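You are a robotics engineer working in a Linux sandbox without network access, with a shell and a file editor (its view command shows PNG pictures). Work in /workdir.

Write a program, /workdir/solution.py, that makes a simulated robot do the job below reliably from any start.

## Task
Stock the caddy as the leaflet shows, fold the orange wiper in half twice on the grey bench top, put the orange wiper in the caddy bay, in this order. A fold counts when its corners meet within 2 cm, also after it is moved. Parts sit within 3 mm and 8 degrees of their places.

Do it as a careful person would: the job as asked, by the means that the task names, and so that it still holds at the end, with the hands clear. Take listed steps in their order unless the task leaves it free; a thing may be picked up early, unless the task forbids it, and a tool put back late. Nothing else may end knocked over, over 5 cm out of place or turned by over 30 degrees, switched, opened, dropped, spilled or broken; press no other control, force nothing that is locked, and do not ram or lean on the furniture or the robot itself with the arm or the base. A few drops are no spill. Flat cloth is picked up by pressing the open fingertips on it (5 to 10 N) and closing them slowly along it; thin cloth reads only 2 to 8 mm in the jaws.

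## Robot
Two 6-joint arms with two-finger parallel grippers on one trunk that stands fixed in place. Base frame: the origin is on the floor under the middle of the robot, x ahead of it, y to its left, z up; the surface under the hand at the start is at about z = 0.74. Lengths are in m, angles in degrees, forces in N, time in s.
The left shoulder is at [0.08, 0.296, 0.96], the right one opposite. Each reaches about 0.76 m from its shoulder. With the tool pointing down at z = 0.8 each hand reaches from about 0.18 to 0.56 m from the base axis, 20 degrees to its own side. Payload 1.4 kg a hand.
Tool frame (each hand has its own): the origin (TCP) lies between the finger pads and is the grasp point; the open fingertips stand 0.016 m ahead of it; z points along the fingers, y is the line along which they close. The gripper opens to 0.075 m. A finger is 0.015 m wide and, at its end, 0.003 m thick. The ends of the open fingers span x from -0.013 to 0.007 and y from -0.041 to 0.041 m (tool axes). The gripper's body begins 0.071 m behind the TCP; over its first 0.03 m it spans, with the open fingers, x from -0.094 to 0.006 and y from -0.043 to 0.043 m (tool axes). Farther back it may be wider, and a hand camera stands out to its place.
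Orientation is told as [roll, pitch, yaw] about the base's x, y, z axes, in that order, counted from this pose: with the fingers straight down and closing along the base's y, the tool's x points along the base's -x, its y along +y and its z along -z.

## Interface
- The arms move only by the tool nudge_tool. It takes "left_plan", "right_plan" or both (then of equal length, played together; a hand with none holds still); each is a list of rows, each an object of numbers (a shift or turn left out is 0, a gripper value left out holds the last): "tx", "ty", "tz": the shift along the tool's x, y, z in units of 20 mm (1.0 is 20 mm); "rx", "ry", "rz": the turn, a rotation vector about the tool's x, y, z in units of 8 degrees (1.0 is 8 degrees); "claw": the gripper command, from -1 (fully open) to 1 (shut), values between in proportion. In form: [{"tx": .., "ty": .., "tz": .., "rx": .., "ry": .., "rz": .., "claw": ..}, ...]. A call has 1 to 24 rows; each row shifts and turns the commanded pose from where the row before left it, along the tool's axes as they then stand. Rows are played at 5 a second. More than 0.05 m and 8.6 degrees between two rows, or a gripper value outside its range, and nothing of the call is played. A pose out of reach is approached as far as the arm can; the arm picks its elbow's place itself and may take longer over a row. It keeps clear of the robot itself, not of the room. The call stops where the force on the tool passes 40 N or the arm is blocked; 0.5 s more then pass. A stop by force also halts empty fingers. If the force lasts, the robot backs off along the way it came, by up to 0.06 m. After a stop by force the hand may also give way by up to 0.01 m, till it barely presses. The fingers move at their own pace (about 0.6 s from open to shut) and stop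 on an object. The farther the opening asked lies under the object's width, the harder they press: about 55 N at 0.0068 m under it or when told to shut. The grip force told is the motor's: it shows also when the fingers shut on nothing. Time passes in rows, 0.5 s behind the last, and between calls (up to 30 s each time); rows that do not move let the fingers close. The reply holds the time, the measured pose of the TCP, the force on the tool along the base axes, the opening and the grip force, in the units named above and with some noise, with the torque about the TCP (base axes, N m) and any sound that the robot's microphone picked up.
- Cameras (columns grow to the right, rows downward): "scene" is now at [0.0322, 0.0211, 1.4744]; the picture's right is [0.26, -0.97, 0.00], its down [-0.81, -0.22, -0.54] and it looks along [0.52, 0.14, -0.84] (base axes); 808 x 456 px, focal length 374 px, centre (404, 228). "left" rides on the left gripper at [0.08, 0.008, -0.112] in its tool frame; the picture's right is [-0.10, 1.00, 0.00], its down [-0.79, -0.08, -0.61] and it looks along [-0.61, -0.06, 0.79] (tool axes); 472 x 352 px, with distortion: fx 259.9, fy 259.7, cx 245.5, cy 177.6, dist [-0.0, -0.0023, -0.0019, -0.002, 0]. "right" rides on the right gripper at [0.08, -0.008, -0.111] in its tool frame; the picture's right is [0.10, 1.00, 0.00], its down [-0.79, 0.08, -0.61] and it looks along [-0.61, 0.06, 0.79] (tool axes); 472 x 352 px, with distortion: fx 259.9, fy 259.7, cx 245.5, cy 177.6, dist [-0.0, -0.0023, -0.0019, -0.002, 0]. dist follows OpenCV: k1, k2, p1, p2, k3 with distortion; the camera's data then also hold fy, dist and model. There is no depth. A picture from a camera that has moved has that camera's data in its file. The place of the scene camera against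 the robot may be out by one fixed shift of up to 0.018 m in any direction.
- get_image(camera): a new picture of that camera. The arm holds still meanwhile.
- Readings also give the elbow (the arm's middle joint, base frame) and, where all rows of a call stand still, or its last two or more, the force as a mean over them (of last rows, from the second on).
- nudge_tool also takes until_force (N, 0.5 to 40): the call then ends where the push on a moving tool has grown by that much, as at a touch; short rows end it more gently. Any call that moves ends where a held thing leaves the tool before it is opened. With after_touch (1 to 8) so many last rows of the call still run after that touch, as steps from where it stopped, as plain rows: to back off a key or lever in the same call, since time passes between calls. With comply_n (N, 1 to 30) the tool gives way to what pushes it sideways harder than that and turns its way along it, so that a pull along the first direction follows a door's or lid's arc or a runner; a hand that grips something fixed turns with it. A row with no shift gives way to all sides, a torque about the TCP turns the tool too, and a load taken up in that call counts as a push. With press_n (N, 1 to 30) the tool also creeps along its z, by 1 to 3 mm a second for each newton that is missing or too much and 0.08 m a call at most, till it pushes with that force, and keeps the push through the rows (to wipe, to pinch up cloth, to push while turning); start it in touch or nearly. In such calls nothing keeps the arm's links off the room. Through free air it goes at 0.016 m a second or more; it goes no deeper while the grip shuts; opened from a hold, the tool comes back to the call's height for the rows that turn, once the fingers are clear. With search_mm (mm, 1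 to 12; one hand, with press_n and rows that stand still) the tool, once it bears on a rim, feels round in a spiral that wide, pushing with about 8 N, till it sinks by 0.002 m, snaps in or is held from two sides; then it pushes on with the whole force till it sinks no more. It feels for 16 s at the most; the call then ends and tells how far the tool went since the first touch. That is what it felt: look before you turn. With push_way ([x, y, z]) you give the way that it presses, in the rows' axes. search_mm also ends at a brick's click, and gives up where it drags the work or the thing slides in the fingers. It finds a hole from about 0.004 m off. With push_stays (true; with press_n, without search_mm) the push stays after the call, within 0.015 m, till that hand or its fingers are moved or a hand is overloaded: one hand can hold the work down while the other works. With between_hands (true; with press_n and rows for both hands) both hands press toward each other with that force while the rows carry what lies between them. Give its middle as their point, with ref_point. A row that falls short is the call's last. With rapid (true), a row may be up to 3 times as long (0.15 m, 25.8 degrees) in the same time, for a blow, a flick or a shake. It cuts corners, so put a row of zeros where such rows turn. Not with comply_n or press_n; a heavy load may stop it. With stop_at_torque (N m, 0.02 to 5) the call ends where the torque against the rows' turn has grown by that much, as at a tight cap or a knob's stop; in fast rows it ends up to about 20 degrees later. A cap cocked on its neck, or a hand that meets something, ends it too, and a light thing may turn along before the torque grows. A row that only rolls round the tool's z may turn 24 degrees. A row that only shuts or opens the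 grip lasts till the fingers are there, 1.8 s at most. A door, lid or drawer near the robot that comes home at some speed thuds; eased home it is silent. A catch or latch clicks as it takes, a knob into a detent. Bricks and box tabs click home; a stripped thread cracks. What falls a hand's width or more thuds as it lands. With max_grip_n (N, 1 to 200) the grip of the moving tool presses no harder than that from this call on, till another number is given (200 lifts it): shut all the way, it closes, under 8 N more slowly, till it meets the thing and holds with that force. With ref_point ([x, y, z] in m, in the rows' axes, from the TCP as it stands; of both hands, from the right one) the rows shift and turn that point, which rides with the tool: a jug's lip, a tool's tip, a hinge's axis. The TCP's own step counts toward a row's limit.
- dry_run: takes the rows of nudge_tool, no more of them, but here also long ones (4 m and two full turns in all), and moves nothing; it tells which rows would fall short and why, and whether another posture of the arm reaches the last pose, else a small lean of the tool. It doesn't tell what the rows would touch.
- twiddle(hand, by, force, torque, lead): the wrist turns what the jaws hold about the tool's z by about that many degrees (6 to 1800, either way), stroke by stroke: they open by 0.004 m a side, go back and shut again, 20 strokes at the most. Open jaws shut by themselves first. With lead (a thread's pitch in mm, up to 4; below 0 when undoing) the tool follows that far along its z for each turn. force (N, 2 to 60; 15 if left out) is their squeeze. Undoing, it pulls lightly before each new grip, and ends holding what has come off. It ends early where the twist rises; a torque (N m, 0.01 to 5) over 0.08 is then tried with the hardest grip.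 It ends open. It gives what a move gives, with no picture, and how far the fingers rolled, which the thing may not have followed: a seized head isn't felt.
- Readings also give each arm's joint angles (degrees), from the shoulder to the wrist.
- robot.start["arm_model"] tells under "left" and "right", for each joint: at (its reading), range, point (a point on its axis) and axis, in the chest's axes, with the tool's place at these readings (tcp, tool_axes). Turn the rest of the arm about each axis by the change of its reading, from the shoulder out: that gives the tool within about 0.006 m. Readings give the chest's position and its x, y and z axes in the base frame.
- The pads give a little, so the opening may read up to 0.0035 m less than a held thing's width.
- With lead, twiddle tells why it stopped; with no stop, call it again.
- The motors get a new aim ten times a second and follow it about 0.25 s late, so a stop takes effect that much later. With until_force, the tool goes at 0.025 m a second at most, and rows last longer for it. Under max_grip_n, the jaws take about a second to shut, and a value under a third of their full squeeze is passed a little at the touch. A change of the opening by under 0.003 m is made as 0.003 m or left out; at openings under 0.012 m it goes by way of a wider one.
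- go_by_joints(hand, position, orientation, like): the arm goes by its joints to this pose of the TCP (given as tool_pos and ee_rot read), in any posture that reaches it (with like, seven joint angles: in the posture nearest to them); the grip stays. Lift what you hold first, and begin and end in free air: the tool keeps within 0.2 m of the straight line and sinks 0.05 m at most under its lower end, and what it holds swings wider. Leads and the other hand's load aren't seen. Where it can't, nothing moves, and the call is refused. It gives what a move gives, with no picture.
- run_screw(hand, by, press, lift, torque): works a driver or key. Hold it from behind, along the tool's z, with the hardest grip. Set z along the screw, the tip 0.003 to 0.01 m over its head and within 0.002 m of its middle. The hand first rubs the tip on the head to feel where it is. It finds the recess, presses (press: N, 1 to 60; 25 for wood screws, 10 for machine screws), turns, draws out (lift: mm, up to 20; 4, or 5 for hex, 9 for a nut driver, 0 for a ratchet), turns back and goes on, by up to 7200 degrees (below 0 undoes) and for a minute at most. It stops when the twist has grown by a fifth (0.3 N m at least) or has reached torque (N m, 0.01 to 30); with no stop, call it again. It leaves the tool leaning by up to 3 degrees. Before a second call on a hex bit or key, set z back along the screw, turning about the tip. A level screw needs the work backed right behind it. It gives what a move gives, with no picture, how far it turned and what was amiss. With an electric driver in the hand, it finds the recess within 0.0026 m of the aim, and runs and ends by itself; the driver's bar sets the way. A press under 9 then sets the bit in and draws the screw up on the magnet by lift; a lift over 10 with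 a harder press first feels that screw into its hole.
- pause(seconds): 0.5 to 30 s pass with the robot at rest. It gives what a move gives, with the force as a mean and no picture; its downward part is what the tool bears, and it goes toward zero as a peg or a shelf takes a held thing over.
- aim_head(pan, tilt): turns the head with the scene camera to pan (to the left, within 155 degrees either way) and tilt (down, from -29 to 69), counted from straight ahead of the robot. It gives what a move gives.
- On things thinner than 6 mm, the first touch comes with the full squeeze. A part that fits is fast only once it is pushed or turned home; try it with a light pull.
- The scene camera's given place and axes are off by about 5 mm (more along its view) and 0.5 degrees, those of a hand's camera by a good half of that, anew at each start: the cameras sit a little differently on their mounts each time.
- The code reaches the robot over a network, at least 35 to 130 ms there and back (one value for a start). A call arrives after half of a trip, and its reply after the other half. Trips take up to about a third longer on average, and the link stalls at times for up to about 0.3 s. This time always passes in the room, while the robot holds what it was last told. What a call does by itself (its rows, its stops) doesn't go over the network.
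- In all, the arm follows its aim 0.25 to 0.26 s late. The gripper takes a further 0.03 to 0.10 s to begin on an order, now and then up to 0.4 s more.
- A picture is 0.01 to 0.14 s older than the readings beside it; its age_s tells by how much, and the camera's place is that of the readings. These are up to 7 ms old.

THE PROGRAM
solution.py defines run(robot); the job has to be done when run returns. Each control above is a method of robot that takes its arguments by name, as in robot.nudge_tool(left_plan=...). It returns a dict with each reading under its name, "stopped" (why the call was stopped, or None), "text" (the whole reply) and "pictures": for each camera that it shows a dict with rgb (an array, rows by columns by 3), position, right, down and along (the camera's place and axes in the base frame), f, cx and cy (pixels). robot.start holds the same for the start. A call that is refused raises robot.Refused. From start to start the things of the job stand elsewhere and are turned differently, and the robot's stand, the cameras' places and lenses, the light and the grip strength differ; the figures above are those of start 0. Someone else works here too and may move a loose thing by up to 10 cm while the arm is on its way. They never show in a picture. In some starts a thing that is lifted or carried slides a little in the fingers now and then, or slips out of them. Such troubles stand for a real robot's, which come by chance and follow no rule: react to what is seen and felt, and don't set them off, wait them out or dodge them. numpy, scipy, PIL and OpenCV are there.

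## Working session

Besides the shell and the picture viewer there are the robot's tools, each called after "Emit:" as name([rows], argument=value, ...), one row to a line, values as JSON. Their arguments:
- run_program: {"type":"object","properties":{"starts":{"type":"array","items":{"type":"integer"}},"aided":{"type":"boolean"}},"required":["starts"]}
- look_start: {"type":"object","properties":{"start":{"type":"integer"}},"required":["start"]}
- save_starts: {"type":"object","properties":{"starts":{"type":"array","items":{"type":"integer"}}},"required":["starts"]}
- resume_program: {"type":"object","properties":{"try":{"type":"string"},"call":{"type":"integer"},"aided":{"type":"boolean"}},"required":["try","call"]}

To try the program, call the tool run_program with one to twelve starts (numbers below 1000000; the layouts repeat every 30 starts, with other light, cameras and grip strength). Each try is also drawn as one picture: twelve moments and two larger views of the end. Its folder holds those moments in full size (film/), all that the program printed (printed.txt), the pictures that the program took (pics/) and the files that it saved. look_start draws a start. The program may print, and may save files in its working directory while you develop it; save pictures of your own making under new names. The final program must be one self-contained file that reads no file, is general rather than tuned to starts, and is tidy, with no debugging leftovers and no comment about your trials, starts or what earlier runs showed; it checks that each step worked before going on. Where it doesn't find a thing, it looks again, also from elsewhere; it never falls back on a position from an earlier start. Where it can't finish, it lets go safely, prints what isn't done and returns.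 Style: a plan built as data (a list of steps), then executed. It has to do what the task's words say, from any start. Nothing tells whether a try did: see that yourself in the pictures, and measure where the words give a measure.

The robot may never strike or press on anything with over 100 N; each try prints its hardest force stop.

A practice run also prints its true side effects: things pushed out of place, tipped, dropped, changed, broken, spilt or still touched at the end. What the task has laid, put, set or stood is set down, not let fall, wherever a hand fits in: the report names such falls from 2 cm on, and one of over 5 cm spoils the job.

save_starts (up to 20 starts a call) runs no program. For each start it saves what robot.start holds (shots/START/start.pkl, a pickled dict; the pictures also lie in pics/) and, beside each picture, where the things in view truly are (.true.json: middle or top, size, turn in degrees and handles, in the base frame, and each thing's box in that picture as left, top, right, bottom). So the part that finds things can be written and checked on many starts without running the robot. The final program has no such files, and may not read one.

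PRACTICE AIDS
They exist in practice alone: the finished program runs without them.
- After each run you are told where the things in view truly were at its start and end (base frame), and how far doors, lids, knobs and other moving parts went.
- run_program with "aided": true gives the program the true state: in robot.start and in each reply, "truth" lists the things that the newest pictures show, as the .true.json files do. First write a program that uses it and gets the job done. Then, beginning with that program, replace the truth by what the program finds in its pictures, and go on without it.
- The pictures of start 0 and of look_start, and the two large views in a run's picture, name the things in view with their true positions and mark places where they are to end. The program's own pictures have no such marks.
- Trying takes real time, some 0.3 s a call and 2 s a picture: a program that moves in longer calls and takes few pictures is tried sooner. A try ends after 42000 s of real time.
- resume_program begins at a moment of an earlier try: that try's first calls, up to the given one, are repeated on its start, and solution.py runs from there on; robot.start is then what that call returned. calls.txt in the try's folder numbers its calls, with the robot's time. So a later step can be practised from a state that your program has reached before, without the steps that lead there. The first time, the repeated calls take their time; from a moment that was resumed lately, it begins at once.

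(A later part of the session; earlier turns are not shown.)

```bash
cd /workdir/dev; cat > e.py <<'E'
from ed import *
between(F,'def corner_pleats','def in_turns','''def corner_pleats(hem, corner):
    """Pleats along a hem that take the top ply alone, near one of its corners."""
    inward, way = hem.ways(corner)
    place = hem.corners[corner] + 0.009 * inward + (0.0105 + CORNER_OPENING / 2) * way
    return [Pinch(place, way, CORNER_OPENING, way * CORNER_OPENING / 2, inward, weight=6.0)]


def corner_strokes(hem, corner, inset):
    """Pinches to be opened along an edge: the inner fingertip pins the plies while the outer one glides out to the corner."""
    return [Pinch(hem.corners[corner] + (0.019 - 0.003 * facing) * aside + (inset + STROKE / 2) * way + 0.001 * UP, -way, STROKE,
                  way * STROKE / 2, facing * aside, cost, rise=0.0012, weight=5.0)
            for cost, (aside, way) in zip((0, 10), permutations(hem.ways(corner))) for facing in (1, -1)]


''')
between(F,'def smooth_corners','            hover_over(rig, room, holds, 0.035, 0.003)','''def corners_to_mind(room, outline):
    """The near edge of the folded cloth, and for each hand that is needed the end of it where the cloth's corners lie."""
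    hem = Hem.near(top_outline(room, outline))
    if hem.length > 1.5 * HALF_SIDE:
        return hem, {hand: hand for hand in SIDE}
    return hem, {"left" if hem.middle[1] > 0 else "right": "right"}


def smooth_corners(rig, room, outline):
    """Stroke curls and ripples out of the folded cloth's corners."""
    (hem, corners), openings = corners_to_mind(room, outline), line(0.003, STROKE, 12)
    for inset in (0.0, 0.008):
        for holds in in_turns(rig, room, {hand: corner_strokes(hem, corner, inset) for hand, corner in corners.items()}):
''')
between(F,'def sight_plies','def side_edge','''def sight_plies(rig, room, outline):
    """Where the folded cloth's corners lie: the top ply's corner and the outline's tip, from close by."""
    (hem, corners), found = corners_to_mind(room, outline), {}
    for holds in in_turns(rig, room, {hand: corner_pleats(hem, corner) for hand, corner in corners.items()}):
        hover_over(rig, room, holds, 0.045, FULL_OPENING)
        found |= {hand: ply_corners(rig.look(hand), hem.corners[corners[hand]], hem.ways(corners[hand])) for hand in holds}
    dbg_plies(hem, found, outline)  #dbg
    return found


def corners_meet(rig, room, outline, within):
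    return all(np.linalg.norm(tip - top) < within for top, tip in sight_plies(rig, room, outline).values())


def halves_match(rig, room, outline):
    return corners_meet(rig, room, outline, 0.02) and lies_halved(rig, room, outline, 0.02)


def quarters_match(rig, room, outline):
    return corners_meet(rig, room, outline, 0.03) and lies_stacked(rig, room, outline, 0.03)


def reopen(rig, room, outline):
    """Open the cloth that lies folded in half by the corners of its top ply."""
    hem = Hem({hand: top for hand, (top, _) in sight_plies(rig, room, outline).items()})
    turn_over(rig, room, hem, choose_holds(room, {hand: corner_pleats(hem, hand) for hand in SIDE}), sighted=False)


''')
sub(F,'rolled(hold.axes, 15, heading_of','rolled(hold.axes, 30, heading_of')
between(R,'    smooth_both,','    stocking = ','')
sub(R,'smooth_both','smooth_corners'); sub(R,'smooth_right','smooth_corners',0)
sub('./t_m.py',',SIDE))','))'); sub('./t_m.py',",['right']))","))")
E
python3 e.py; python3 build.py; python3 t_m.py 2>&1 | cut -c1-150 | grep -v "fold2 tip\|iron1 tip\|bay tip"
cat > x10.py <<'E'
def run(robot):
    rig,room=begin(robot,IDS); plan=make_plan()
    for k in ARGS:
        step=plan[k]; dbg_step(step,rig,room); step.do(rig,room); dbg('ST RESULT',_D.tag,step.check(rig,room))
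E
./X2.sh x10.py 197_start0 318 '[-4,-3,-2,-1]'
```

```text
0.348 0.055
  stow tip[0.3  0.1  0.76] hd-0 tilt1>54 minsp 0.012 cl 0.015
0.398 0.055
  stow tip[0.35 0.1  0.76] hd0 tilt10>88 minsp 0.017 cl 0.016
0.398 0.105
  stow tip[0.35 0.15 0.76] hd0 tilt21>89 minsp 0.013 cl 0.016
0.448 0.055
  stow tip[0.4  0.1  0.76] hd0 tilt21>89 minsp 0.013 cl 0.017
0.448 0.105
  stow tip[0.4  0.15 0.76] hd-4 tilt23>63 minsp 0.011 cl 0.016
0.448 0.155
  stow tip[0.4  0.2  0.76] hd-5 tilt32>71 minsp 0.008 cl 0.017
0.448 0.205
  stow tip[0.4  0.25 0.76] hd-5 tilt42>76 minsp 0.003 cl 0.019
0.498 0.055
  stow tip[0.45 0.1  0.76] hd-4 tilt23>63 minsp 0.010 cl 0.017
0.498 0.105
  stow tip[0.45 0.15 0.76] hd-5 tilt32>71 minsp 0.008 cl 0.018
0.498 0.155
  stow tip[0.45 0.2  0.76] hd-5 tilt42>75 minsp 0.004 cl 0.019
```

Emit:
resume_program(try="197_start0", call=318, aided=true)

```text
start 0: the program ran to its end; ended at 619 s after 76 calls; force stops 0; side effects: none; picture: runs/207_start0/film.png
truly, at the start (base frame, m): spirit bottle middle [0.304, 0.44, 0.778], turned 89.0 degrees; grease pot middle [0.709, 0.355, 0.764], turned -65.0 degrees; polish bottle middle [0.298, 0.344, 0.774], turned 88.0 degrees; swab tube middle [0.407, 0.429, 0.78], turned 78.0 degrees; brass brush middle [0.587, 0.288, 0.781], turned -69.0 degrees; go gauge middle [0.465, 0.403, 0.773], turned -94.0 degrees; loupe middle [0.537, 0.34, 0.761], turned -34.0 degrees; no-go gauge middle [0.393, 0.343, 0.773], turned -64.0 degrees; bristle brush middle [0.352, 0.333, 0.781], turned -68.0 degrees; orange wiper middle [0.424, -0.151, 0.764], its own corners [[0.425, -0.152, 0.741], [0.429, -0.251, 0.747], [0.478, -0.137, 0.753], [0.371, -0.069, 0.741]], 18% lying open; grey bench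 top top [0.598, -0.06, 0.74], turned -90.0 degrees; caddy bay top [0.398, 0.155, 0.744], turned -90.0 degrees; care caddy middle [0.448, 0.155, 0.752], turned -90.0 degrees
truly, at the end (base frame, m): oil bottle middle [0.57, 0.229, 0.788], turned -162.0 degrees; brass brush middle [0.522, 0.23, 0.785], turned -74.0 degrees; go gauge middle [0.521, 0.191, 0.776], turned -177.0 degrees; bristle brush middle [0.521, 0.082, 0.785], turned -93.0 degrees; orange wiper middle [0.411, 0.15, 0.75], its own corners [[0.336, 0.083, 0.754], [0.335, 0.075, 0.745], [0.375, 0.065, 0.754], [0.348, 0.084, 0.752]], 28% lying open; grey bench top top [0.598, -0.06, 0.74], turned -90.0 degrees; care caddy middle [0.448, 0.155, 0.752], turned -90.0 degrees; leaflet middle [0.758, 0.01, 0.873], turned -88.0 degrees
```

```bash
cd /workdir/dev; ./T.sh
```

```text
c2 fold2 L (-3,-30,2) R (46,-24,4)
c4 taking L (-3,-30,2) R (46,-24,4)
c11 closed [0.0022]
c19 down (42,-19,4) (3,10,10) (24,9,34) all 49
c23 fold2 (43,-19,4) (4,8,8) (1,3,15) all 49
c23 RESULT fold2 True
c30 ironed (43,-19,3) (4,2,6) (-4,1,9) all 51
c38 ironed (43,-19,2) (5,-2,5) (-4,-3,8) all 50
c40 iron2 (43,-19,2) (5,-2,5) (-4,-3,8) all 50
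c42 look (43,-19,2) (5,-2,5) (-4,-3,8) all 50
c42 RESULT iron2 True
c44 taking (43,-19,2) (5,-2,5) (-4,-3,8) all 50
c50 closed [0.003]
c53 down (40,-9,11) (10,12,6) (5,11,9) all 42
c58 stow (40,-9,10) (10,13,8) (2,15,9) all 45
c58 RESULT stow True
c65 ironed (40,-10,10) (13,11,7) (1,13,8) all 45
c72 ironed (40,-10,9) (13,9,7) (1,8,9) all 43
c74 bay (40,-10,9) (13,9,7) (1,8,9) all 43
c76 look (40,-10,9) (13,9,7) (1,8,9) all 43
c76 RESULT bay True
```

```bash
cd /workdir/dev; ls ../runs/207_start0/v*.pkl | sed 's/.*\///' | tr '\n' ' '; grep -a "PLIES\|misfit\|aims" ../runs/207_start0/log.txt | cut -c1-200; python3 full.py 3 1 207_start0:6,8,9,11,13,16,17,20,21
```

```text
v000_scene.pkl v001_scene.pkl v002_right.pkl v003_right.pkl v004_right.pkl v005_right.pkl v006_right.pkl v007_right.pkl v008_scene.pkl v009_right.pkl v010_right.pkl v011_scene.pkl v012_right.pkl v013_right.pkl v014_right.pkl v015_scene.pkl v016_scene.pkl v017_left.pkl v018_left.pkl v019_scene.pkl v020_left.pkl [63s c18 t520.2] aims [ 0.2827 -0.2917  0.742 ] [ 0.3184 -0.2801  0.756 ] {'left': array([0.2873, 0.3297, 1.138 ]), 'right': array([ 0.3184, -0.2798,  0.756 ])}
[74s c23 t527.0] misfit [0.1645 0.1384 0.163  0.1645] 0.0028 -0.0185 0.0062
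[134s c42 t559.5] PLIES 12 r (-1,1)
[134s c42 t559.5] misfit [0.1699 0.1407 0.1604 0.1519] 0.0064 -0.0058 0.0074
[207s c58 t587.4] misfit [0.1639 0.1575 0.1567 0.1589] 0.0068 -0.008 0.0056
[263s c76 t618.7] PLIES 20 l (0,-6)
[263s c76 t618.7] misfit [0.1631 0.1524 0.1609 0.1555] 0.0059 -0.0077 0.0063
```

View /workdir/view/v.png

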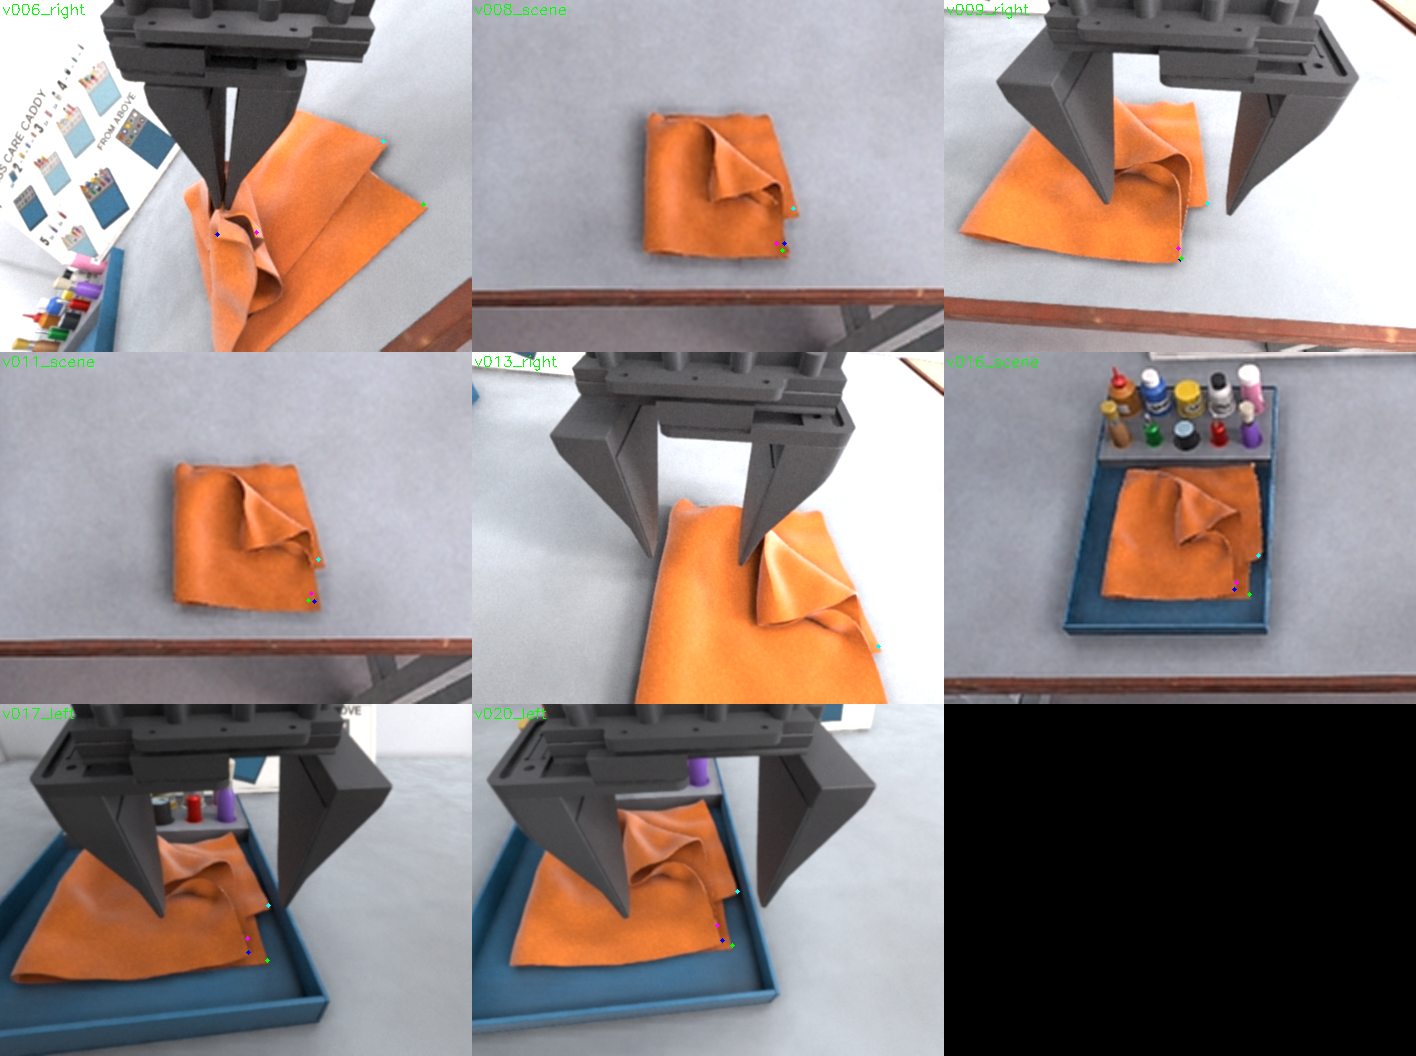

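```bash
cd /workdir/dev; cat > e.py <<'E'
from ed import *
between(F,'def smooth_corners','def sight_plies','''def stroke_corners(rig, room, hem, corners, insets):
    """Stroke curls and ripples out toward each hand's corner of a hem, once for each inset at which a stroke is to end."""
    openings = line(0.003, STROKE, 12)
    for inset in insets:
        for holds in in_turns(rig, room, {hand: corner_strokes(hem, corner, inset) for hand, corner in corners.items()}):
            hover_over(rig, room, holds, 0.035, 0.003)
            weights = {hand: hold.pinch.weight for hand, hold in holds.items()}
            misses = touch_down(rig, {hand: hold.pose(0) for hand, hold in holds.items()}, weights)
            rig.press({hand: [shifted(hold.pose(each), misses[hand]) for each in openings] for hand, hold in holds.items()},
                      {hand: [3 * hold.pinch.way - weights[hand] * UP] * len(openings) for hand, hold in holds.items()},
                      dict.fromkeys(holds, openings))
            lift_off(rig, weights, 0.035)
            [rig.look(hand) for hand in holds]; ST(f'ironed v{_D.n-1}')  #dbg


def smooth_corners(rig, room, outline):
    stroke_corners(rig, room, *corners_to_mind(room, outline), (0.0, 0.008))


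def smooth_stack(rig, room, outline):
    """Turn out the far corner of the second fold, which lags behind, and smooth the near one."""
    far = Hem.near(top_outline(room, outline), 0)
    stroke_corners(rig, room, far, {"right": "left"}, (0.04, 0.02, 0.0))
    smooth_corners(rig, room, outline)


''')
sub(R,'"smooth the second fold", smooth_corners','"smooth the second fold", smooth_stack')
sub(F,'(-0.02, 0.06), (0.02, 0.035), (0.04, 0.012)]','(-0.015, 0.06), (0.027, 0.035), (0.048, 0.012)]')
sub(F,'0.024 * left + 0.006 * UP','0.02 * left + 0.008 * UP')
sub(F,'rig.shift({"right": 0.05 * UP})','rig.shift({"right": 0.045 * UP - 0.005 * left})')
sub(F,'(0.016, 0.014)]','(0.015, 0.014)]')
E
python3 e.py; ./X2.sh x10.py 197_start0 318 '[-4,-3]'
```

```text
(no output)
```

Emit:
resume_program(try="197_start0", call=318, aided=true)

```text
start 0: the program ran to its end; ended at 589 s after 61 calls; force stops 0; side effects: none; picture: runs/208_start0/film.png
truly, at the start (base frame, m): spirit bottle middle [0.304, 0.44, 0.778], turned 89.0 degrees; grease pot middle [0.709, 0.355, 0.764], turned -65.0 degrees; polish bottle middle [0.298, 0.344, 0.774], turned 88.0 degrees; swab tube middle [0.407, 0.429, 0.78], turned 78.0 degrees; brass brush middle [0.587, 0.288, 0.781], turned -69.0 degrees; go gauge middle [0.465, 0.403, 0.773], turned -94.0 degrees; loupe middle [0.537, 0.34, 0.761], turned -34.0 degrees; no-go gauge middle [0.393, 0.343, 0.773], turned -64.0 degrees; bristle brush middle [0.352, 0.333, 0.781], turned -68.0 degrees; orange wiper middle [0.424, -0.151, 0.764], its own corners [[0.425, -0.152, 0.741], [0.429, -0.251, 0.747], [0.478, -0.137, 0.753], [0.371, -0.069, 0.741]], 18% lying open; grey bench top top [0.598, -0.06, 0.74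], turned -90.0 degrees; caddy bay top [0.398, 0.155, 0.744], turned -90.0 degrees; care caddy middle [0.448, 0.155, 0.752], turned -90.0 degrees
truly, at the end (base frame, m): oil bottle middle [0.57, 0.229, 0.788], turned -162.0 degrees; spirit bottle middle [0.57, 0.193, 0.781], turned -37.0 degrees; grease pot middle [0.569, 0.155, 0.768], turned -11.0 degrees; polish bottle middle [0.57, 0.117, 0.778], turned -40.0 degrees; swab tube middle [0.57, 0.082, 0.784], turned 66.0 degrees; brass brush middle [0.522, 0.23, 0.785], turned -74.0 degrees; go gauge middle [0.521, 0.191, 0.776], turned -177.0 degrees; loupe middle [0.52, 0.154, 0.765], turned -46.0 degrees; no-go gauge middle [0.522, 0.117, 0.777], turned -89.0 degrees; bristle brush middle [0.521, 0.082, 0.785], turned -93.0 degrees; orange wiper middle [0.364, -0.227, 0.746], its own corners [[0.28, -0.288, 0.751], [0.286, -0.293, 0.741], [0.324, -0.309, 0.744], [0.289, -0.285, 0.746]], 30% lying open; grey bench top top [0.598, -0.06, 0.74], turned -90.0 degrees; caddy bay top [0.398, 0.155, 0.744], turned -90.0 degrees
```

```bash
cd /workdir/dev; ./T.sh; python3 full.py 3 1 208_start0:8,9,10,11,13,14
```

```text
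c2 fold2 L (-3,-30,2) R (46,-24,4)
c4 taking L (-3,-30,2) R (46,-24,4)
c12 closed [0.002]
c19 down (38,-16,4) (2,11,15) (22,9,34) all 46
c23 fold2 (39,-16,3) (1,11,7) (-2,6,13) all 48
c23 RESULT fold2 True
c29 ironed v9 (39,-16,3) (3,11,8) (-1,7,14) all 47
c36 ironed v10 (39,-16,4) (3,11,8) (-1,7,14) all 47
c44 ironed v11 (38,-16,4) (3,11,8) (-1,7,14) all 46
c51 ironed v12 (38,-16,3) (3,9,6) (-4,4,10) all 47
c57 ironed v13 (38,-16,3) (3,8,5) (-6,5,10) all 49
c59 iron2 (38,-16,3) (3,8,5) (-6,5,10) all 49
c61 look (38,-16,3) (3,8,5) (-6,5,10) all 49
c61 RESULT iron2 True
```

View /workdir/view/v.png

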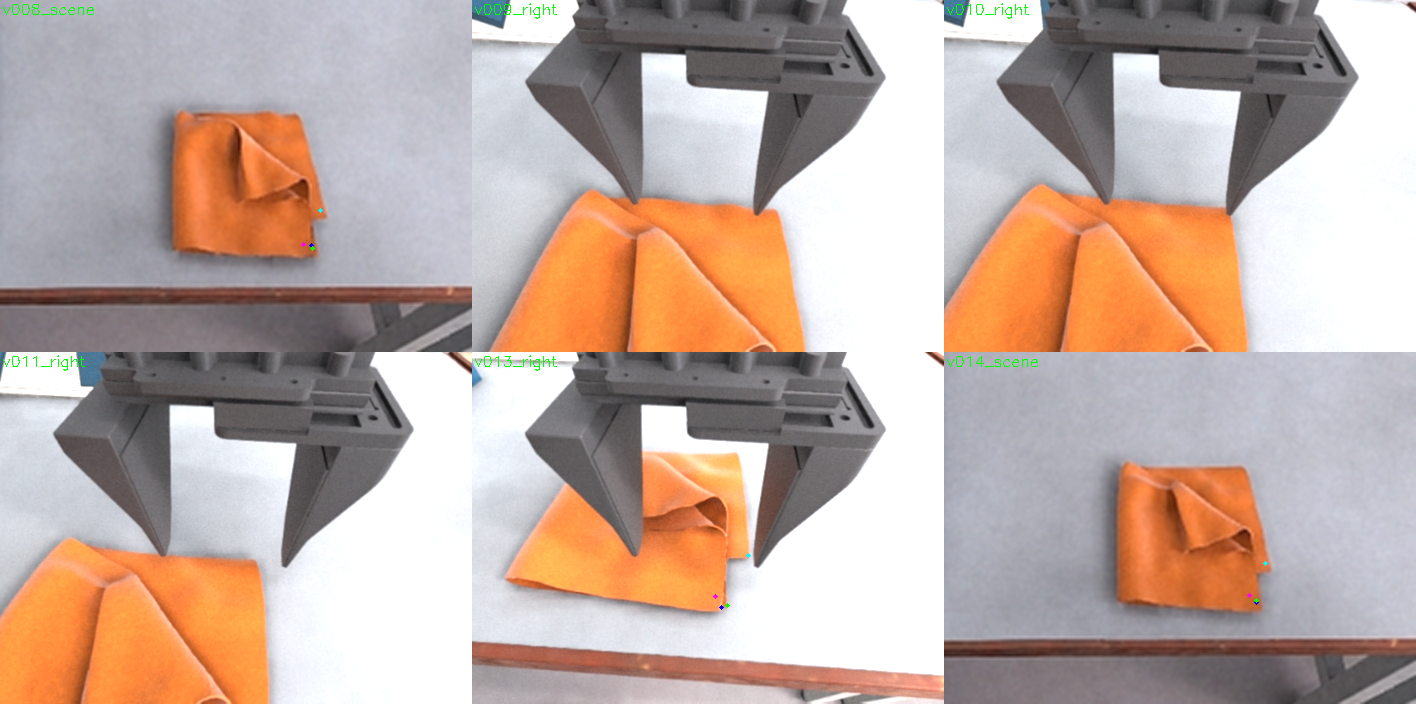

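```bash
cd /workdir/dev; python3 full.py 3 0.9 204_start0:1,2,5 208_start0:4,5,7
```

```text
(no output)
```

View /workdir/view/v.png

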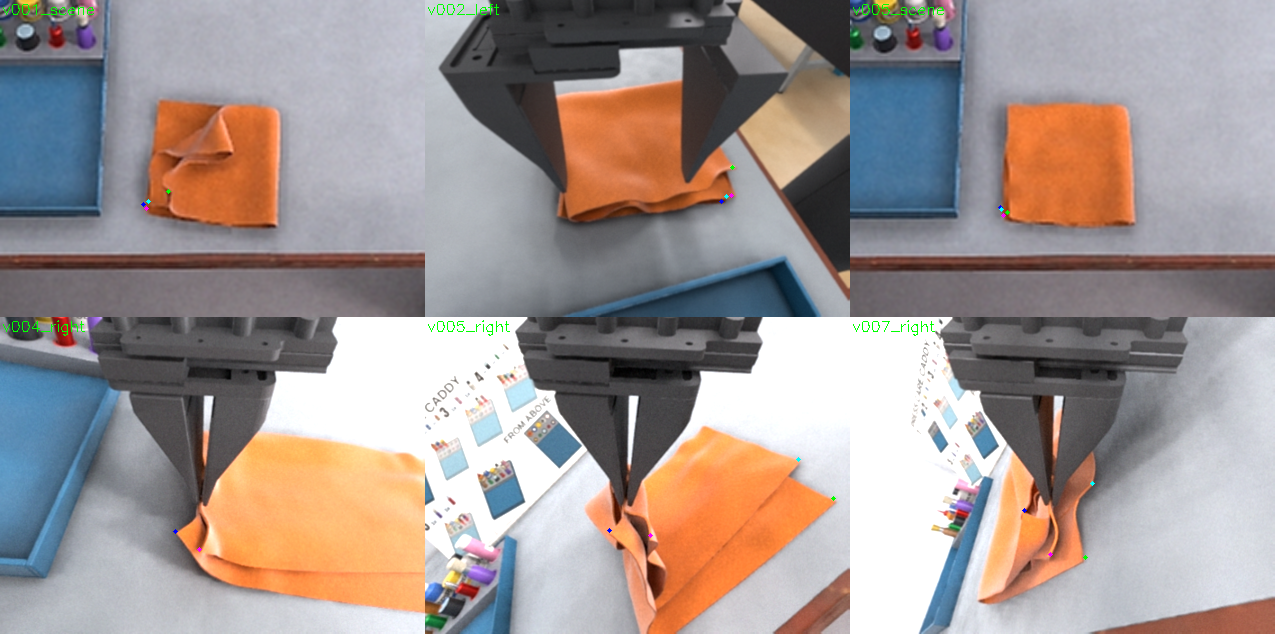

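```bash
cd /workdir/dev; cat > de.py <<'E'
import sys,re,glob,numpy as np,cv2
from lib import *
import lib; lib.dbg=lambda *a:None
items=[]
for pat in sys.argv[2:]:
  for R in sorted(glob.glob(f'../runs/{pat}_*')):
    last=None
    for l in open(R+'/log.txt'):
        m=re.search(r'\] # ('+sys.argv[1]+r') ([\d.]+) view (\d+)',l)
        if m and float(m[2])<0.03 and m[1]!=last:
            f=glob.glob(f'{R}/v{int(m[3]):03d}_scene.pkl')
            if f:
                v=load_view(f[0]); o=Outline(v,z=BENCH_Z+0.005); items.append((o.creased,R[8:].replace('_start',':')+':'+m[3],v,o))
        if m: last=m[1]
        if '# spread' in l: last=None
items.sort(key=lambda a:a[0]); ims=[]
for c,n,v,o in items:
    ch=Chart(o.middle[:2]-0.1,o.middle[:2]+0.1,0.00143); im=np.clip(v.sample(v.project(ch.points(BENCH_Z+0.005)))*1.1,0,255).astype(np.uint8)[::-1,::-1,::-1].copy(); im=cv2.resize(im,(140,140))
    cv2.putText(im,f'{c:.3f}',(2,12),0,0.45,(0,0,0)); cv2.putText(im,n,(2,136),0,0.4,(0,0,0)); ims.append(im)
while len(ims)%10: ims.append(ims[0]*0)
cv2.imwrite('../view/v.png',np.vstack([np.hstack(ims[i:i+10]) for i in range(0,len(ims),10)]))
E
cat > e.py <<'E'
from ed import *
sub(W,'''    @cached_property
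    def corners(self):''','''    @cached_property
    def creased(self):
        """The share of the cloth's inner part that shows sharp changes in shade."""
        red = self.view.sample(self.view.project(WIPER_CHART.points(self.middle[2])))[..., 0]
        return (ndimage.gaussian_gradient_magnitude(np.log(red + 20), 1.5)[self.depth > 0.02] > 0.017).mean()

    @cached_property
    def corners(self):''')
E
python3 e.py; python3 build.py; python3 de.py 'fold2|stow' 170 197 207
```

```text
(no output)
```

View /workdir/view/v.png

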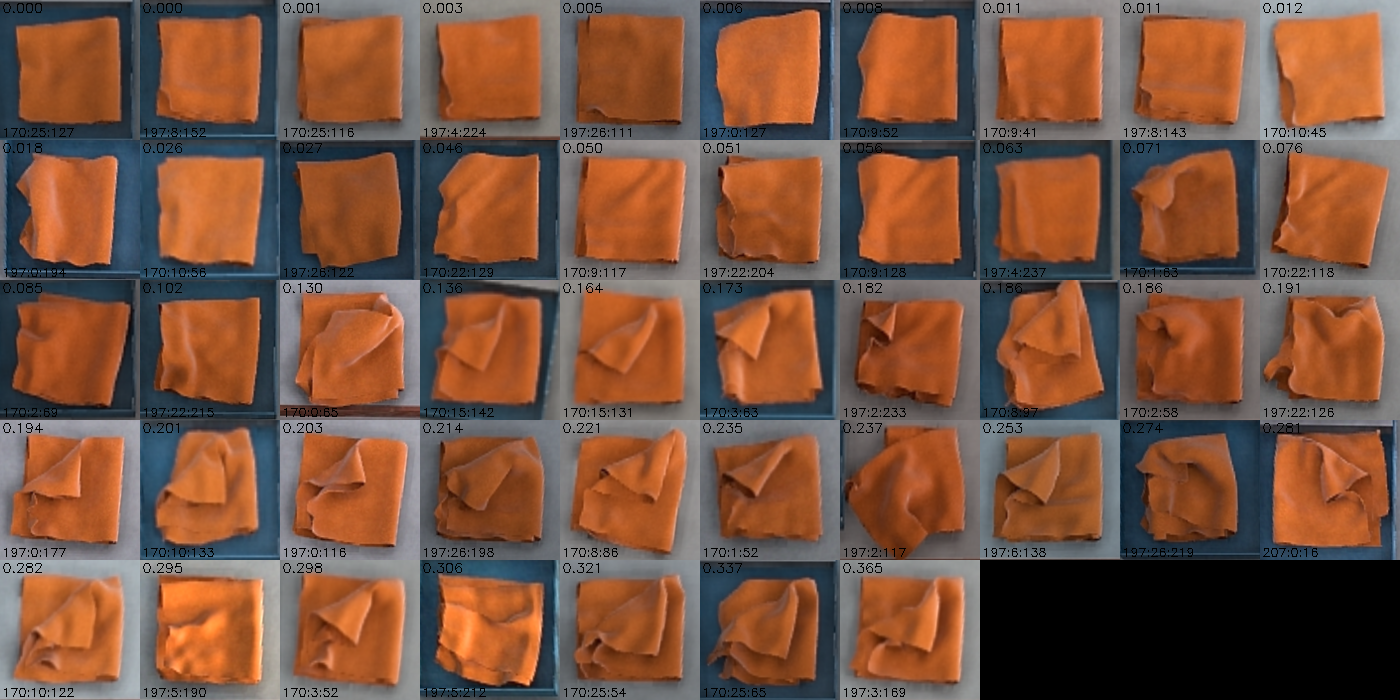

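```bash
cd /workdir/dev; cat > e.py <<'E'
from ed import *
between(F,'def stroke_corners','        for holds in in_turns','''def smooth_corners(rig, room, outline):
    """Stroke curls and ripples out of the folded cloth's corners; the second stroke ends on the hem."""
    (hem, corners), openings = corners_to_mind(room, outline), line(0.003, STROKE, 12)
    for inset in (0.0, 0.008):
''')
between(F,'def smooth_corners(rig, room, outline):\n    stroke_corners','def sight_plies','''def comb_out(rig, room, outline):
    """Glide with open fingers just over the twice folded cloth, from its crease to its far open corner."""
    far = Hem.near(top_outline(room, outline), 0)
    start, end = far.corners["left"] + np.array([(0.058, 0.128), (0.042, 0)]) @ far.ways("left") + 0.008 * UP
    hold = choose_holds(room, {"right": [Pinch((start + end) / 2, far.inward, 0.045)]}, rig.arms["left"].balls)["right"]
    hover_over(rig, room, {"right": hold.moved(pose_of((start - end) / 2))}, 0.035)
    rig.settle({"right": at_tip(start, hold.axes)}, within=0.002, step=0.02)
    rig.move({"right": [at_tip(end, hold.axes)]}, step=0.012, touching=True)
    dbg('ST comb', fmt(tips(rig)['right'] - end))  #dbg
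    rig.shift({"right": 0.04 * UP})


def smooth_stack(rig, room, outline):
    """Turn out the far corner if it has lagged behind in the second fold, and smooth the near one."""
    for _ in range(3):
        dbg('ST creased', round(outline.creased, 3))  #dbg
        if outline.creased < CREASED:
            break
        comb_out(rig, room, outline)
        outline = look_over(rig, room)
    smooth_corners(rig, room, outline)


''')
sub(F,'CORNER_OPENING, STROKE = 0.036, 0.066','CORNER_OPENING, STROKE = 0.036, 0.066\nCREASED = 0.09')
E
python3 e.py; ./X2.sh x10.py 197_start0 318 '[-4,-3,-2]'
```

```text
(no output)
```

Emit:
resume_program(try="197_start0", call=318, aided=true)

```text
start 0: the program ran to its end; ended at 638 s after 77 calls; force stops 0; side effects: none; picture: runs/209_start0/film.png
truly, at the start (base frame, m): spirit bottle middle [0.304, 0.44, 0.778], turned 89.0 degrees; grease pot middle [0.709, 0.355, 0.764], turned -65.0 degrees; polish bottle middle [0.298, 0.344, 0.774], turned 88.0 degrees; swab tube middle [0.407, 0.429, 0.78], turned 78.0 degrees; brass brush middle [0.587, 0.288, 0.781], turned -69.0 degrees; go gauge middle [0.465, 0.403, 0.773], turned -94.0 degrees; loupe middle [0.537, 0.34, 0.761], turned -34.0 degrees; no-go gauge middle [0.393, 0.343, 0.773], turned -64.0 degrees; bristle brush middle [0.352, 0.333, 0.781], turned -68.0 degrees; orange wiper middle [0.424, -0.151, 0.764], its own corners [[0.425, -0.152, 0.741], [0.429, -0.251, 0.747], [0.478, -0.137, 0.753], [0.371, -0.069, 0.741]], 18% lying open; grey bench top top [0.598, -0.06, 0.74], turned -90.0 degrees; caddy bay top [0.398, 0.155, 0.744], turned -90.0 degrees; care caddy middle [0.448, 0.155, 0.752], turned -90.0 degrees
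truly, at the end (base frame, m): oil bottle middle [0.57, 0.229, 0.788], turned -162.0 degrees; spirit bottle middle [0.57, 0.193, 0.781], turned -37.0 degrees; grease pot middle [0.569, 0.155, 0.768], turned -11.0 degrees; polish bottle middle [0.57, 0.117, 0.778], turned -40.0 degrees; swab tube middle [0.57, 0.082, 0.784], turned 66.0 degrees; brass brush middle [0.522, 0.23, 0.785], turned -74.0 degrees; go gauge middle [0.521, 0.191, 0.776], turned -177.0 degrees; loupe middle [0.52, 0.154, 0.765], turned -46.0 degrees; no-go gauge middle [0.522, 0.117, 0.777], turned -89.0 degrees; bristle brush middle [0.521, 0.082, 0.785], turned -93.0 degrees; orange wiper middle [0.407, 0.101, 0.751], its own corners [[0.339, -0.042, 0.751], [0.353, 0.222, 0.745], [0.371, 0.224, 0.745], [0.328, -0.024, 0.746]], 48% lying open; grey bench top top [0.598, -0.06, 0.74], turned -90.0 degrees; caddy bay top [0.398, 0.155, 0.744], turned -90.0 degrees
```

```bash
cd /workdir/dev; ./T.sh; V=$(ls ../runs/209_start0/v*scene.pkl | sed 's/.*\/v0*//; s/_.*//' | tail -6 | tr '\n' ',' | sed 's/,$//; s/^,//'); python3 full.py 3 0.9 209_start0:$V
```

```text
c2 fold2 L (-3,-30,2) R (46,-24,4)
c4 taking L (-3,-30,2) R (46,-24,4)
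c12 closed [0.0022]
c19 down (42,-19,4) (2,13,10) (35,7,33) all 52
c23 fold2 (42,-19,3) (0,8,7) (-4,3,15) all 52
c23 RESULT fold2 True
c23 creased 0.257
c26 comb (-1,0,-1)
c29 iron2 (41,-19,0) (-6,10,7) (-11,-5,14) all 56
c29 creased 0.211
c33 comb (1,2,-1)
c36 iron2 (40,-22,0) (-8,7,6) (-18,-29,8) all 59
c36 creased 0.16
c40 comb (1,1,-1)
c43 iron2 (30,-37,0) (-15,-42,5) (-40,-93,7) all 101
c51 ironed v12 (25,-54,1) (-23,-59,5) (-47,-109,7) all 119
c57 ironed v13 (23,-56,0) (-28,-64,2) (-51,-114,6) all 125
c59 iron2 (23,-56,0) (-28,-64,2) (-51,-114,6) all 125
c61 look (23,-56,0) (-28,-64,2) (-51,-114,6) all 125
c61 RESULT iron2 True
c63 taking (23,-56,0) (-28,-64,2) (-51,-114,6) all 125
c69 closed [0.0032]
c72 down L (-11,17,-6) R (29,-3,6)
c77 stow L (-11,18,-5) R (18,2,0)
c77 RESULT stow False
```

View /workdir/view/v.png

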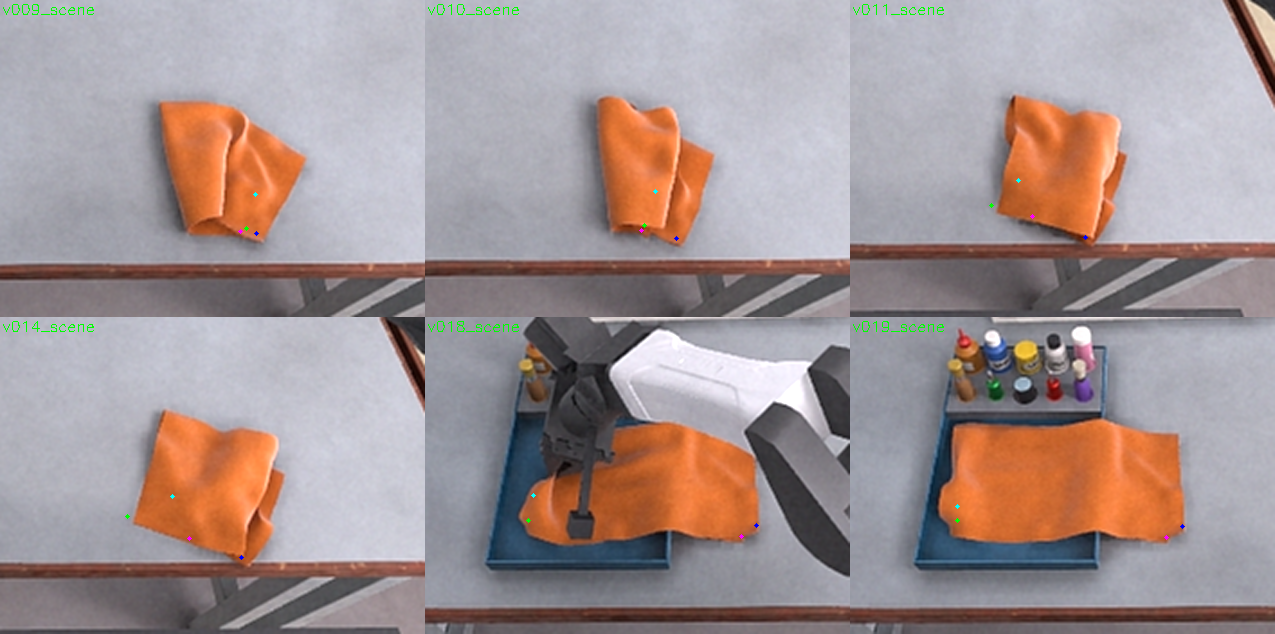

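```bash
cd /workdir/dev; ls; wc -l src/*; cat src/90_run.py
```

```text
B.sh
D.sh
E.sh
FF.sh
L.sh
PP.sh
RR.sh
S.sh
SS.sh
T.sh
V.sh
X.py
X2.sh
a1.py
a10.py
a11.py
a12.py
a13.py
a14.py
a2.py
a20.pkl
a20.py
a21.py
a3.py
a4.py
a5.py
a6.py
a7.py
a8.py
a9.py
al.py
an1.py
an2.py
build.py
c1.py
c10.py
c11.py
c12.py
c12lib.py
c13.py
c14.py
c14lib.py
c15.py
c16.py
c17.py
c18.py
c19.py
c2.py
c20.py
c21.py
c22.py
c23.py
c24.py
c25.py
c26.py
c27.py
c28.py
c29.py
c3.py
c30.py
c31.py
c32.py
c33.py
c34.py
c35.py
c36.py
c37.py
c38.py
c39.py
c4.py
c40.py
c41.py
c42.py
c43.py
c43lib.py
c44.py
c45t.py
c46t.py
c47t.py
c48t.py
c49.py
c5.py
c50t.py
c51t.py
c52.py
c53.py
c54.py
c6.py
c7.py
c8.py
c8lib.py
c9.py
cal.pkl
calcache.pkl
cat136.pkl
chk.py
crop.py
cu.py
cur.py
cyc.py
d1.py
d2.py
dbg.py
de.py
e.py
e1.py
e10.py
e11.py
e12.py
e13.py
e14.py
e15.py
e16.py
e17.py
e18.py
e19.py
e2.py
e20.py
e20lib.py
e3.py
e4.py
e5.py
e6.py
e7.py
e8.py
e9.py
ed.py
empty.py
explore.py
f1.py
f2.py
f3.py
f4.py
f5.py
feat0.pkl
feat1.pkl
fit1.py
fit2.py
fit3.py
fit4.py
fit5.py
full.py
g1.py
g2.py
geo0.py
go.py
hand0.py
heaps.py
held136.pkl
hist.py
hist2.py
hist3.py
hyp0.pkl
hyp1.pkl
idx.py
index.pkl
jaw.py
k1.py
k2.py
k3.py
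k4.py
k5.py
keepD.pkl
kin.py
lib.py
loop.py
mix.py
mm.py
mock.py
mont.py
mv.py
none.py
old_62.py
old_62b.py
old_62e.py
old_64e.py
old_64f.py
old_64g.py
old_64h.py
old_66.py
old_66_folding.py
old_66b.py
old_66c.py
old_66d.py
old_66e.py
old_66f.py
old_66g.py
old_66h.py
old_66i.py
old_66j.py
old_66k.py
old_66l.py
old_66m.py
old_66n.py
old_66o.py
old_66p.py
old_66q.py
old_66r.py
old_66s.py
old_arm.py
old_fold1.py
old_fold2.py
old_handling.py
old_wiper.py
old_wiper2.py
old_wiper3.py
p1.py
p1fit.py
p2.py
parts.py
parts0.py
parts1.py
patches.pkl
plan.py
plies.pkl
q1.py
q10.py
q11.py
q11a.txt
q2.py
q20.py
q21.py
q22.py
q23.py
q24.py
q3.py
q4.py
q5.py
q6.py
q7.py
q8.py
q9.py
r1.py
r10.py
r11.py
r12.py
r13.py
r14.py
r15.py
r16.py
r2.py
r3.py
r4.py
r5.py
r6.py
r7.py
r8.py
r9.py
regrip.py
rooms.py
s1.py
s2.py
s3.py
s4.py
sc.py
src
src_bak168
src_bak193
src_bak196
src_bak197
src_bak201
st2.py
sv.py
t1.py
t2.py
t_b.py
t_f.py
t_far.py
t_h.py
t_l.py
t_m.py
t_r.py
t_reach.py
t_s.py
t_u.py
t_vp.py
tips0.py
tmpl.py
top.py
trk.py
tu.py
vs.py
w1.pkl
w1.py
w2.py
x1.py
x10.py
x2.py
x3.py
x4.py
x5.py
x6.py
x7.py
x8.py
x9.py
xlib.py
zoom.py
zz.py
   113 src/00_head.py
   308 src/10_arm.py
   105 src/20_view.py
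   148 src/25_things.py
   286 src/30_deck.py
   167 src/35_parts.py
   198 src/40_room.py
   225 src/45_survey.py
   337 src/50_stocking.py
   183 src/60_wiper.py
   225 src/62_handling.py
   180 src/64_spreading.py
   424 src/66_folding.py
   121 src/90_run.py
  3020 total


# ---------------------------------------------------------------- the job


# The time on the robot's clock from which on a failed step is not tried again, and the same for a vital one.
PATIENCE = {False: 5000, True: 6000}


@dataclass
class Step:
    """A step of the job: how it is done, how its result is checked, and how the robot gets clear after trouble.

    A step that has spoilt the work goes back to the one named by back_to. When its tries or the
    time are used up, the job goes on without it, unless it is vital.
    """

    name: str
    do: Callable
    check: Callable
    recover: Callable
    tries: int
    back_to: str = None
    vital: bool = False


def wiper_step(name, do, check, tries, **options):
    def act(rig, room):
        outline, room.wiper = room.wiper or look_over(rig, room), None
        do(rig, room, outline)

    def verify(rig, room):
        room.wiper = look_over(rig, room)
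        return check(rig, room, room.wiper)

    return Step(name, act, verify, let_go, tries, **options)


def make_plan():
    spreading = "spread the wiper out"
    stocking = [Step(f"put the {kind.name} into its socket", partial(stock, kind), partial(is_seated, kind), regain_parts, tries=6) for kind in KINDS]
    return [
        Step("find the parts", survey_room, lambda rig, room: not missing_kinds(room), regain_parts, tries=2),
        *stocking,
        Step("see that the caddy is stocked", survey_room, is_stocked, regain_parts, tries=3, back_to=stocking[0].name),
        Step("free the hands", free_hands, lambda rig, room: not room.held, regain_parts, tries=3),
        wiper_step(spreading, spread_wiper, lies_flat, tries=50, vital=True),
        wiper_step("fold the wiper in half", fold_first, lies_halved, tries=20, back_to=spreading, vital=True),
        wiper_step("smooth the first fold", smooth_corners, halves_match, tries=20, back_to=spreading),
        wiper_step("fold the wiper in half again", fold_second, lies_stacked, tries=12, back_to=spreading, vital=True),
        wiper_step("smooth the second fold", smooth_stack, quarters_match, tries=12, back_to=spreading),
        wiper_step("put the wiper into the bay", stow_wiper, lies_in_bay, tries=12, back_to=spreading, vital=True),
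        wiper_step("smooth the wiper in the bay", smooth_corners, quarters_match, tries=8, back_to=spreading),
    ]


def attempt(action, rig, room):
    """What an action gives, or the trouble that it ran into."""
    try:
        return action(rig, room)
    except (Trouble, rig.robot.Refused, ValueError) as trouble:
        dbg_trouble(trouble)  #dbg
        print(f"Trouble: {trouble}")
        return Trouble(trouble)


def holds_good(step, rig, room):
    result = attempt(step.check, rig, room)
    return bool(result) and not isinstance(result, Trouble)


def execute(plan, rig, room):
    """Go through the plan, checking each step and repeating what has failed; tells the steps that are not done."""
    names, failures, undone, index = [step.name for step in plan], Counter(), set(), 0
    while index < len(plan):
        step = plan[index]
        dbg_step(step, rig, room)  #dbg
        outcome = attempt(step.do, rig, room)
        if isinstance(outcome, Trouble):
            attempt(step.recover, rig, room)
        elif holds_good(step, rig, room):
            dbg_result(step, room, True)  #dbg
            undone.discard(step.name)
            index += 1
            continue
        dbg_result(step, room, False)  #dbg
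        failures[step.name] += 1
        undone.add(step.name)
        if failures[step.name] >= step.tries or rig.time > PATIENCE[step.vital]:
            if step.vital:
                return [name for name in names if name in undone or name in names[index:]]
            index += 1
        elif step.back_to and not (type(outcome) is Trouble and failures[step.name] % 3 and holds_good(plan[index - 1], rig, room)):
            index = names.index(step.back_to)
    return [name for name in names if name in undone]


def get_bearings(rig, _=None):
    """Find the caddy and the room, and fit the arms and the scene camera to them."""
    rig.swing({hand: park_pose(hand) for hand in SIDE})
    rig.take(rig.robot.aim_head(pan=0, tilt=HEAD_TILT))
    view = rig.look("scene")
    room = find_room(view, rig.arms)
    caddy = calibrate(rig, room)
    _D.caddy = caddy  #dbg
    view = rig.look("scene")
    rig.scene_error = fit_scene_camera(view, caddy, find_room(view, rig.arms).caddy)
    dbg_save("cal", sig=start_sig(rig.robot), caddy=caddy, arms={h: (a.errors, a.camera_error) for h, a in rig.arms.items()}, scene=rig.scene_error)  #dbg
    return replace(find_room(rig.look("scene"), rig.arms), caddy=caddy)


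def run(robot):
    rig, plan = Rig(robot), make_plan()
    undone = [step.name for step in plan]
    for _ in range(3):
        room = attempt(get_bearings, rig, None)
        if not isinstance(room, Trouble):
            undone = execute(plan, rig, room)
            attempt(free_hands, rig, room)
            break
    print("Not done: " + "; ".join(undone) if undone else "The job is done.")
```

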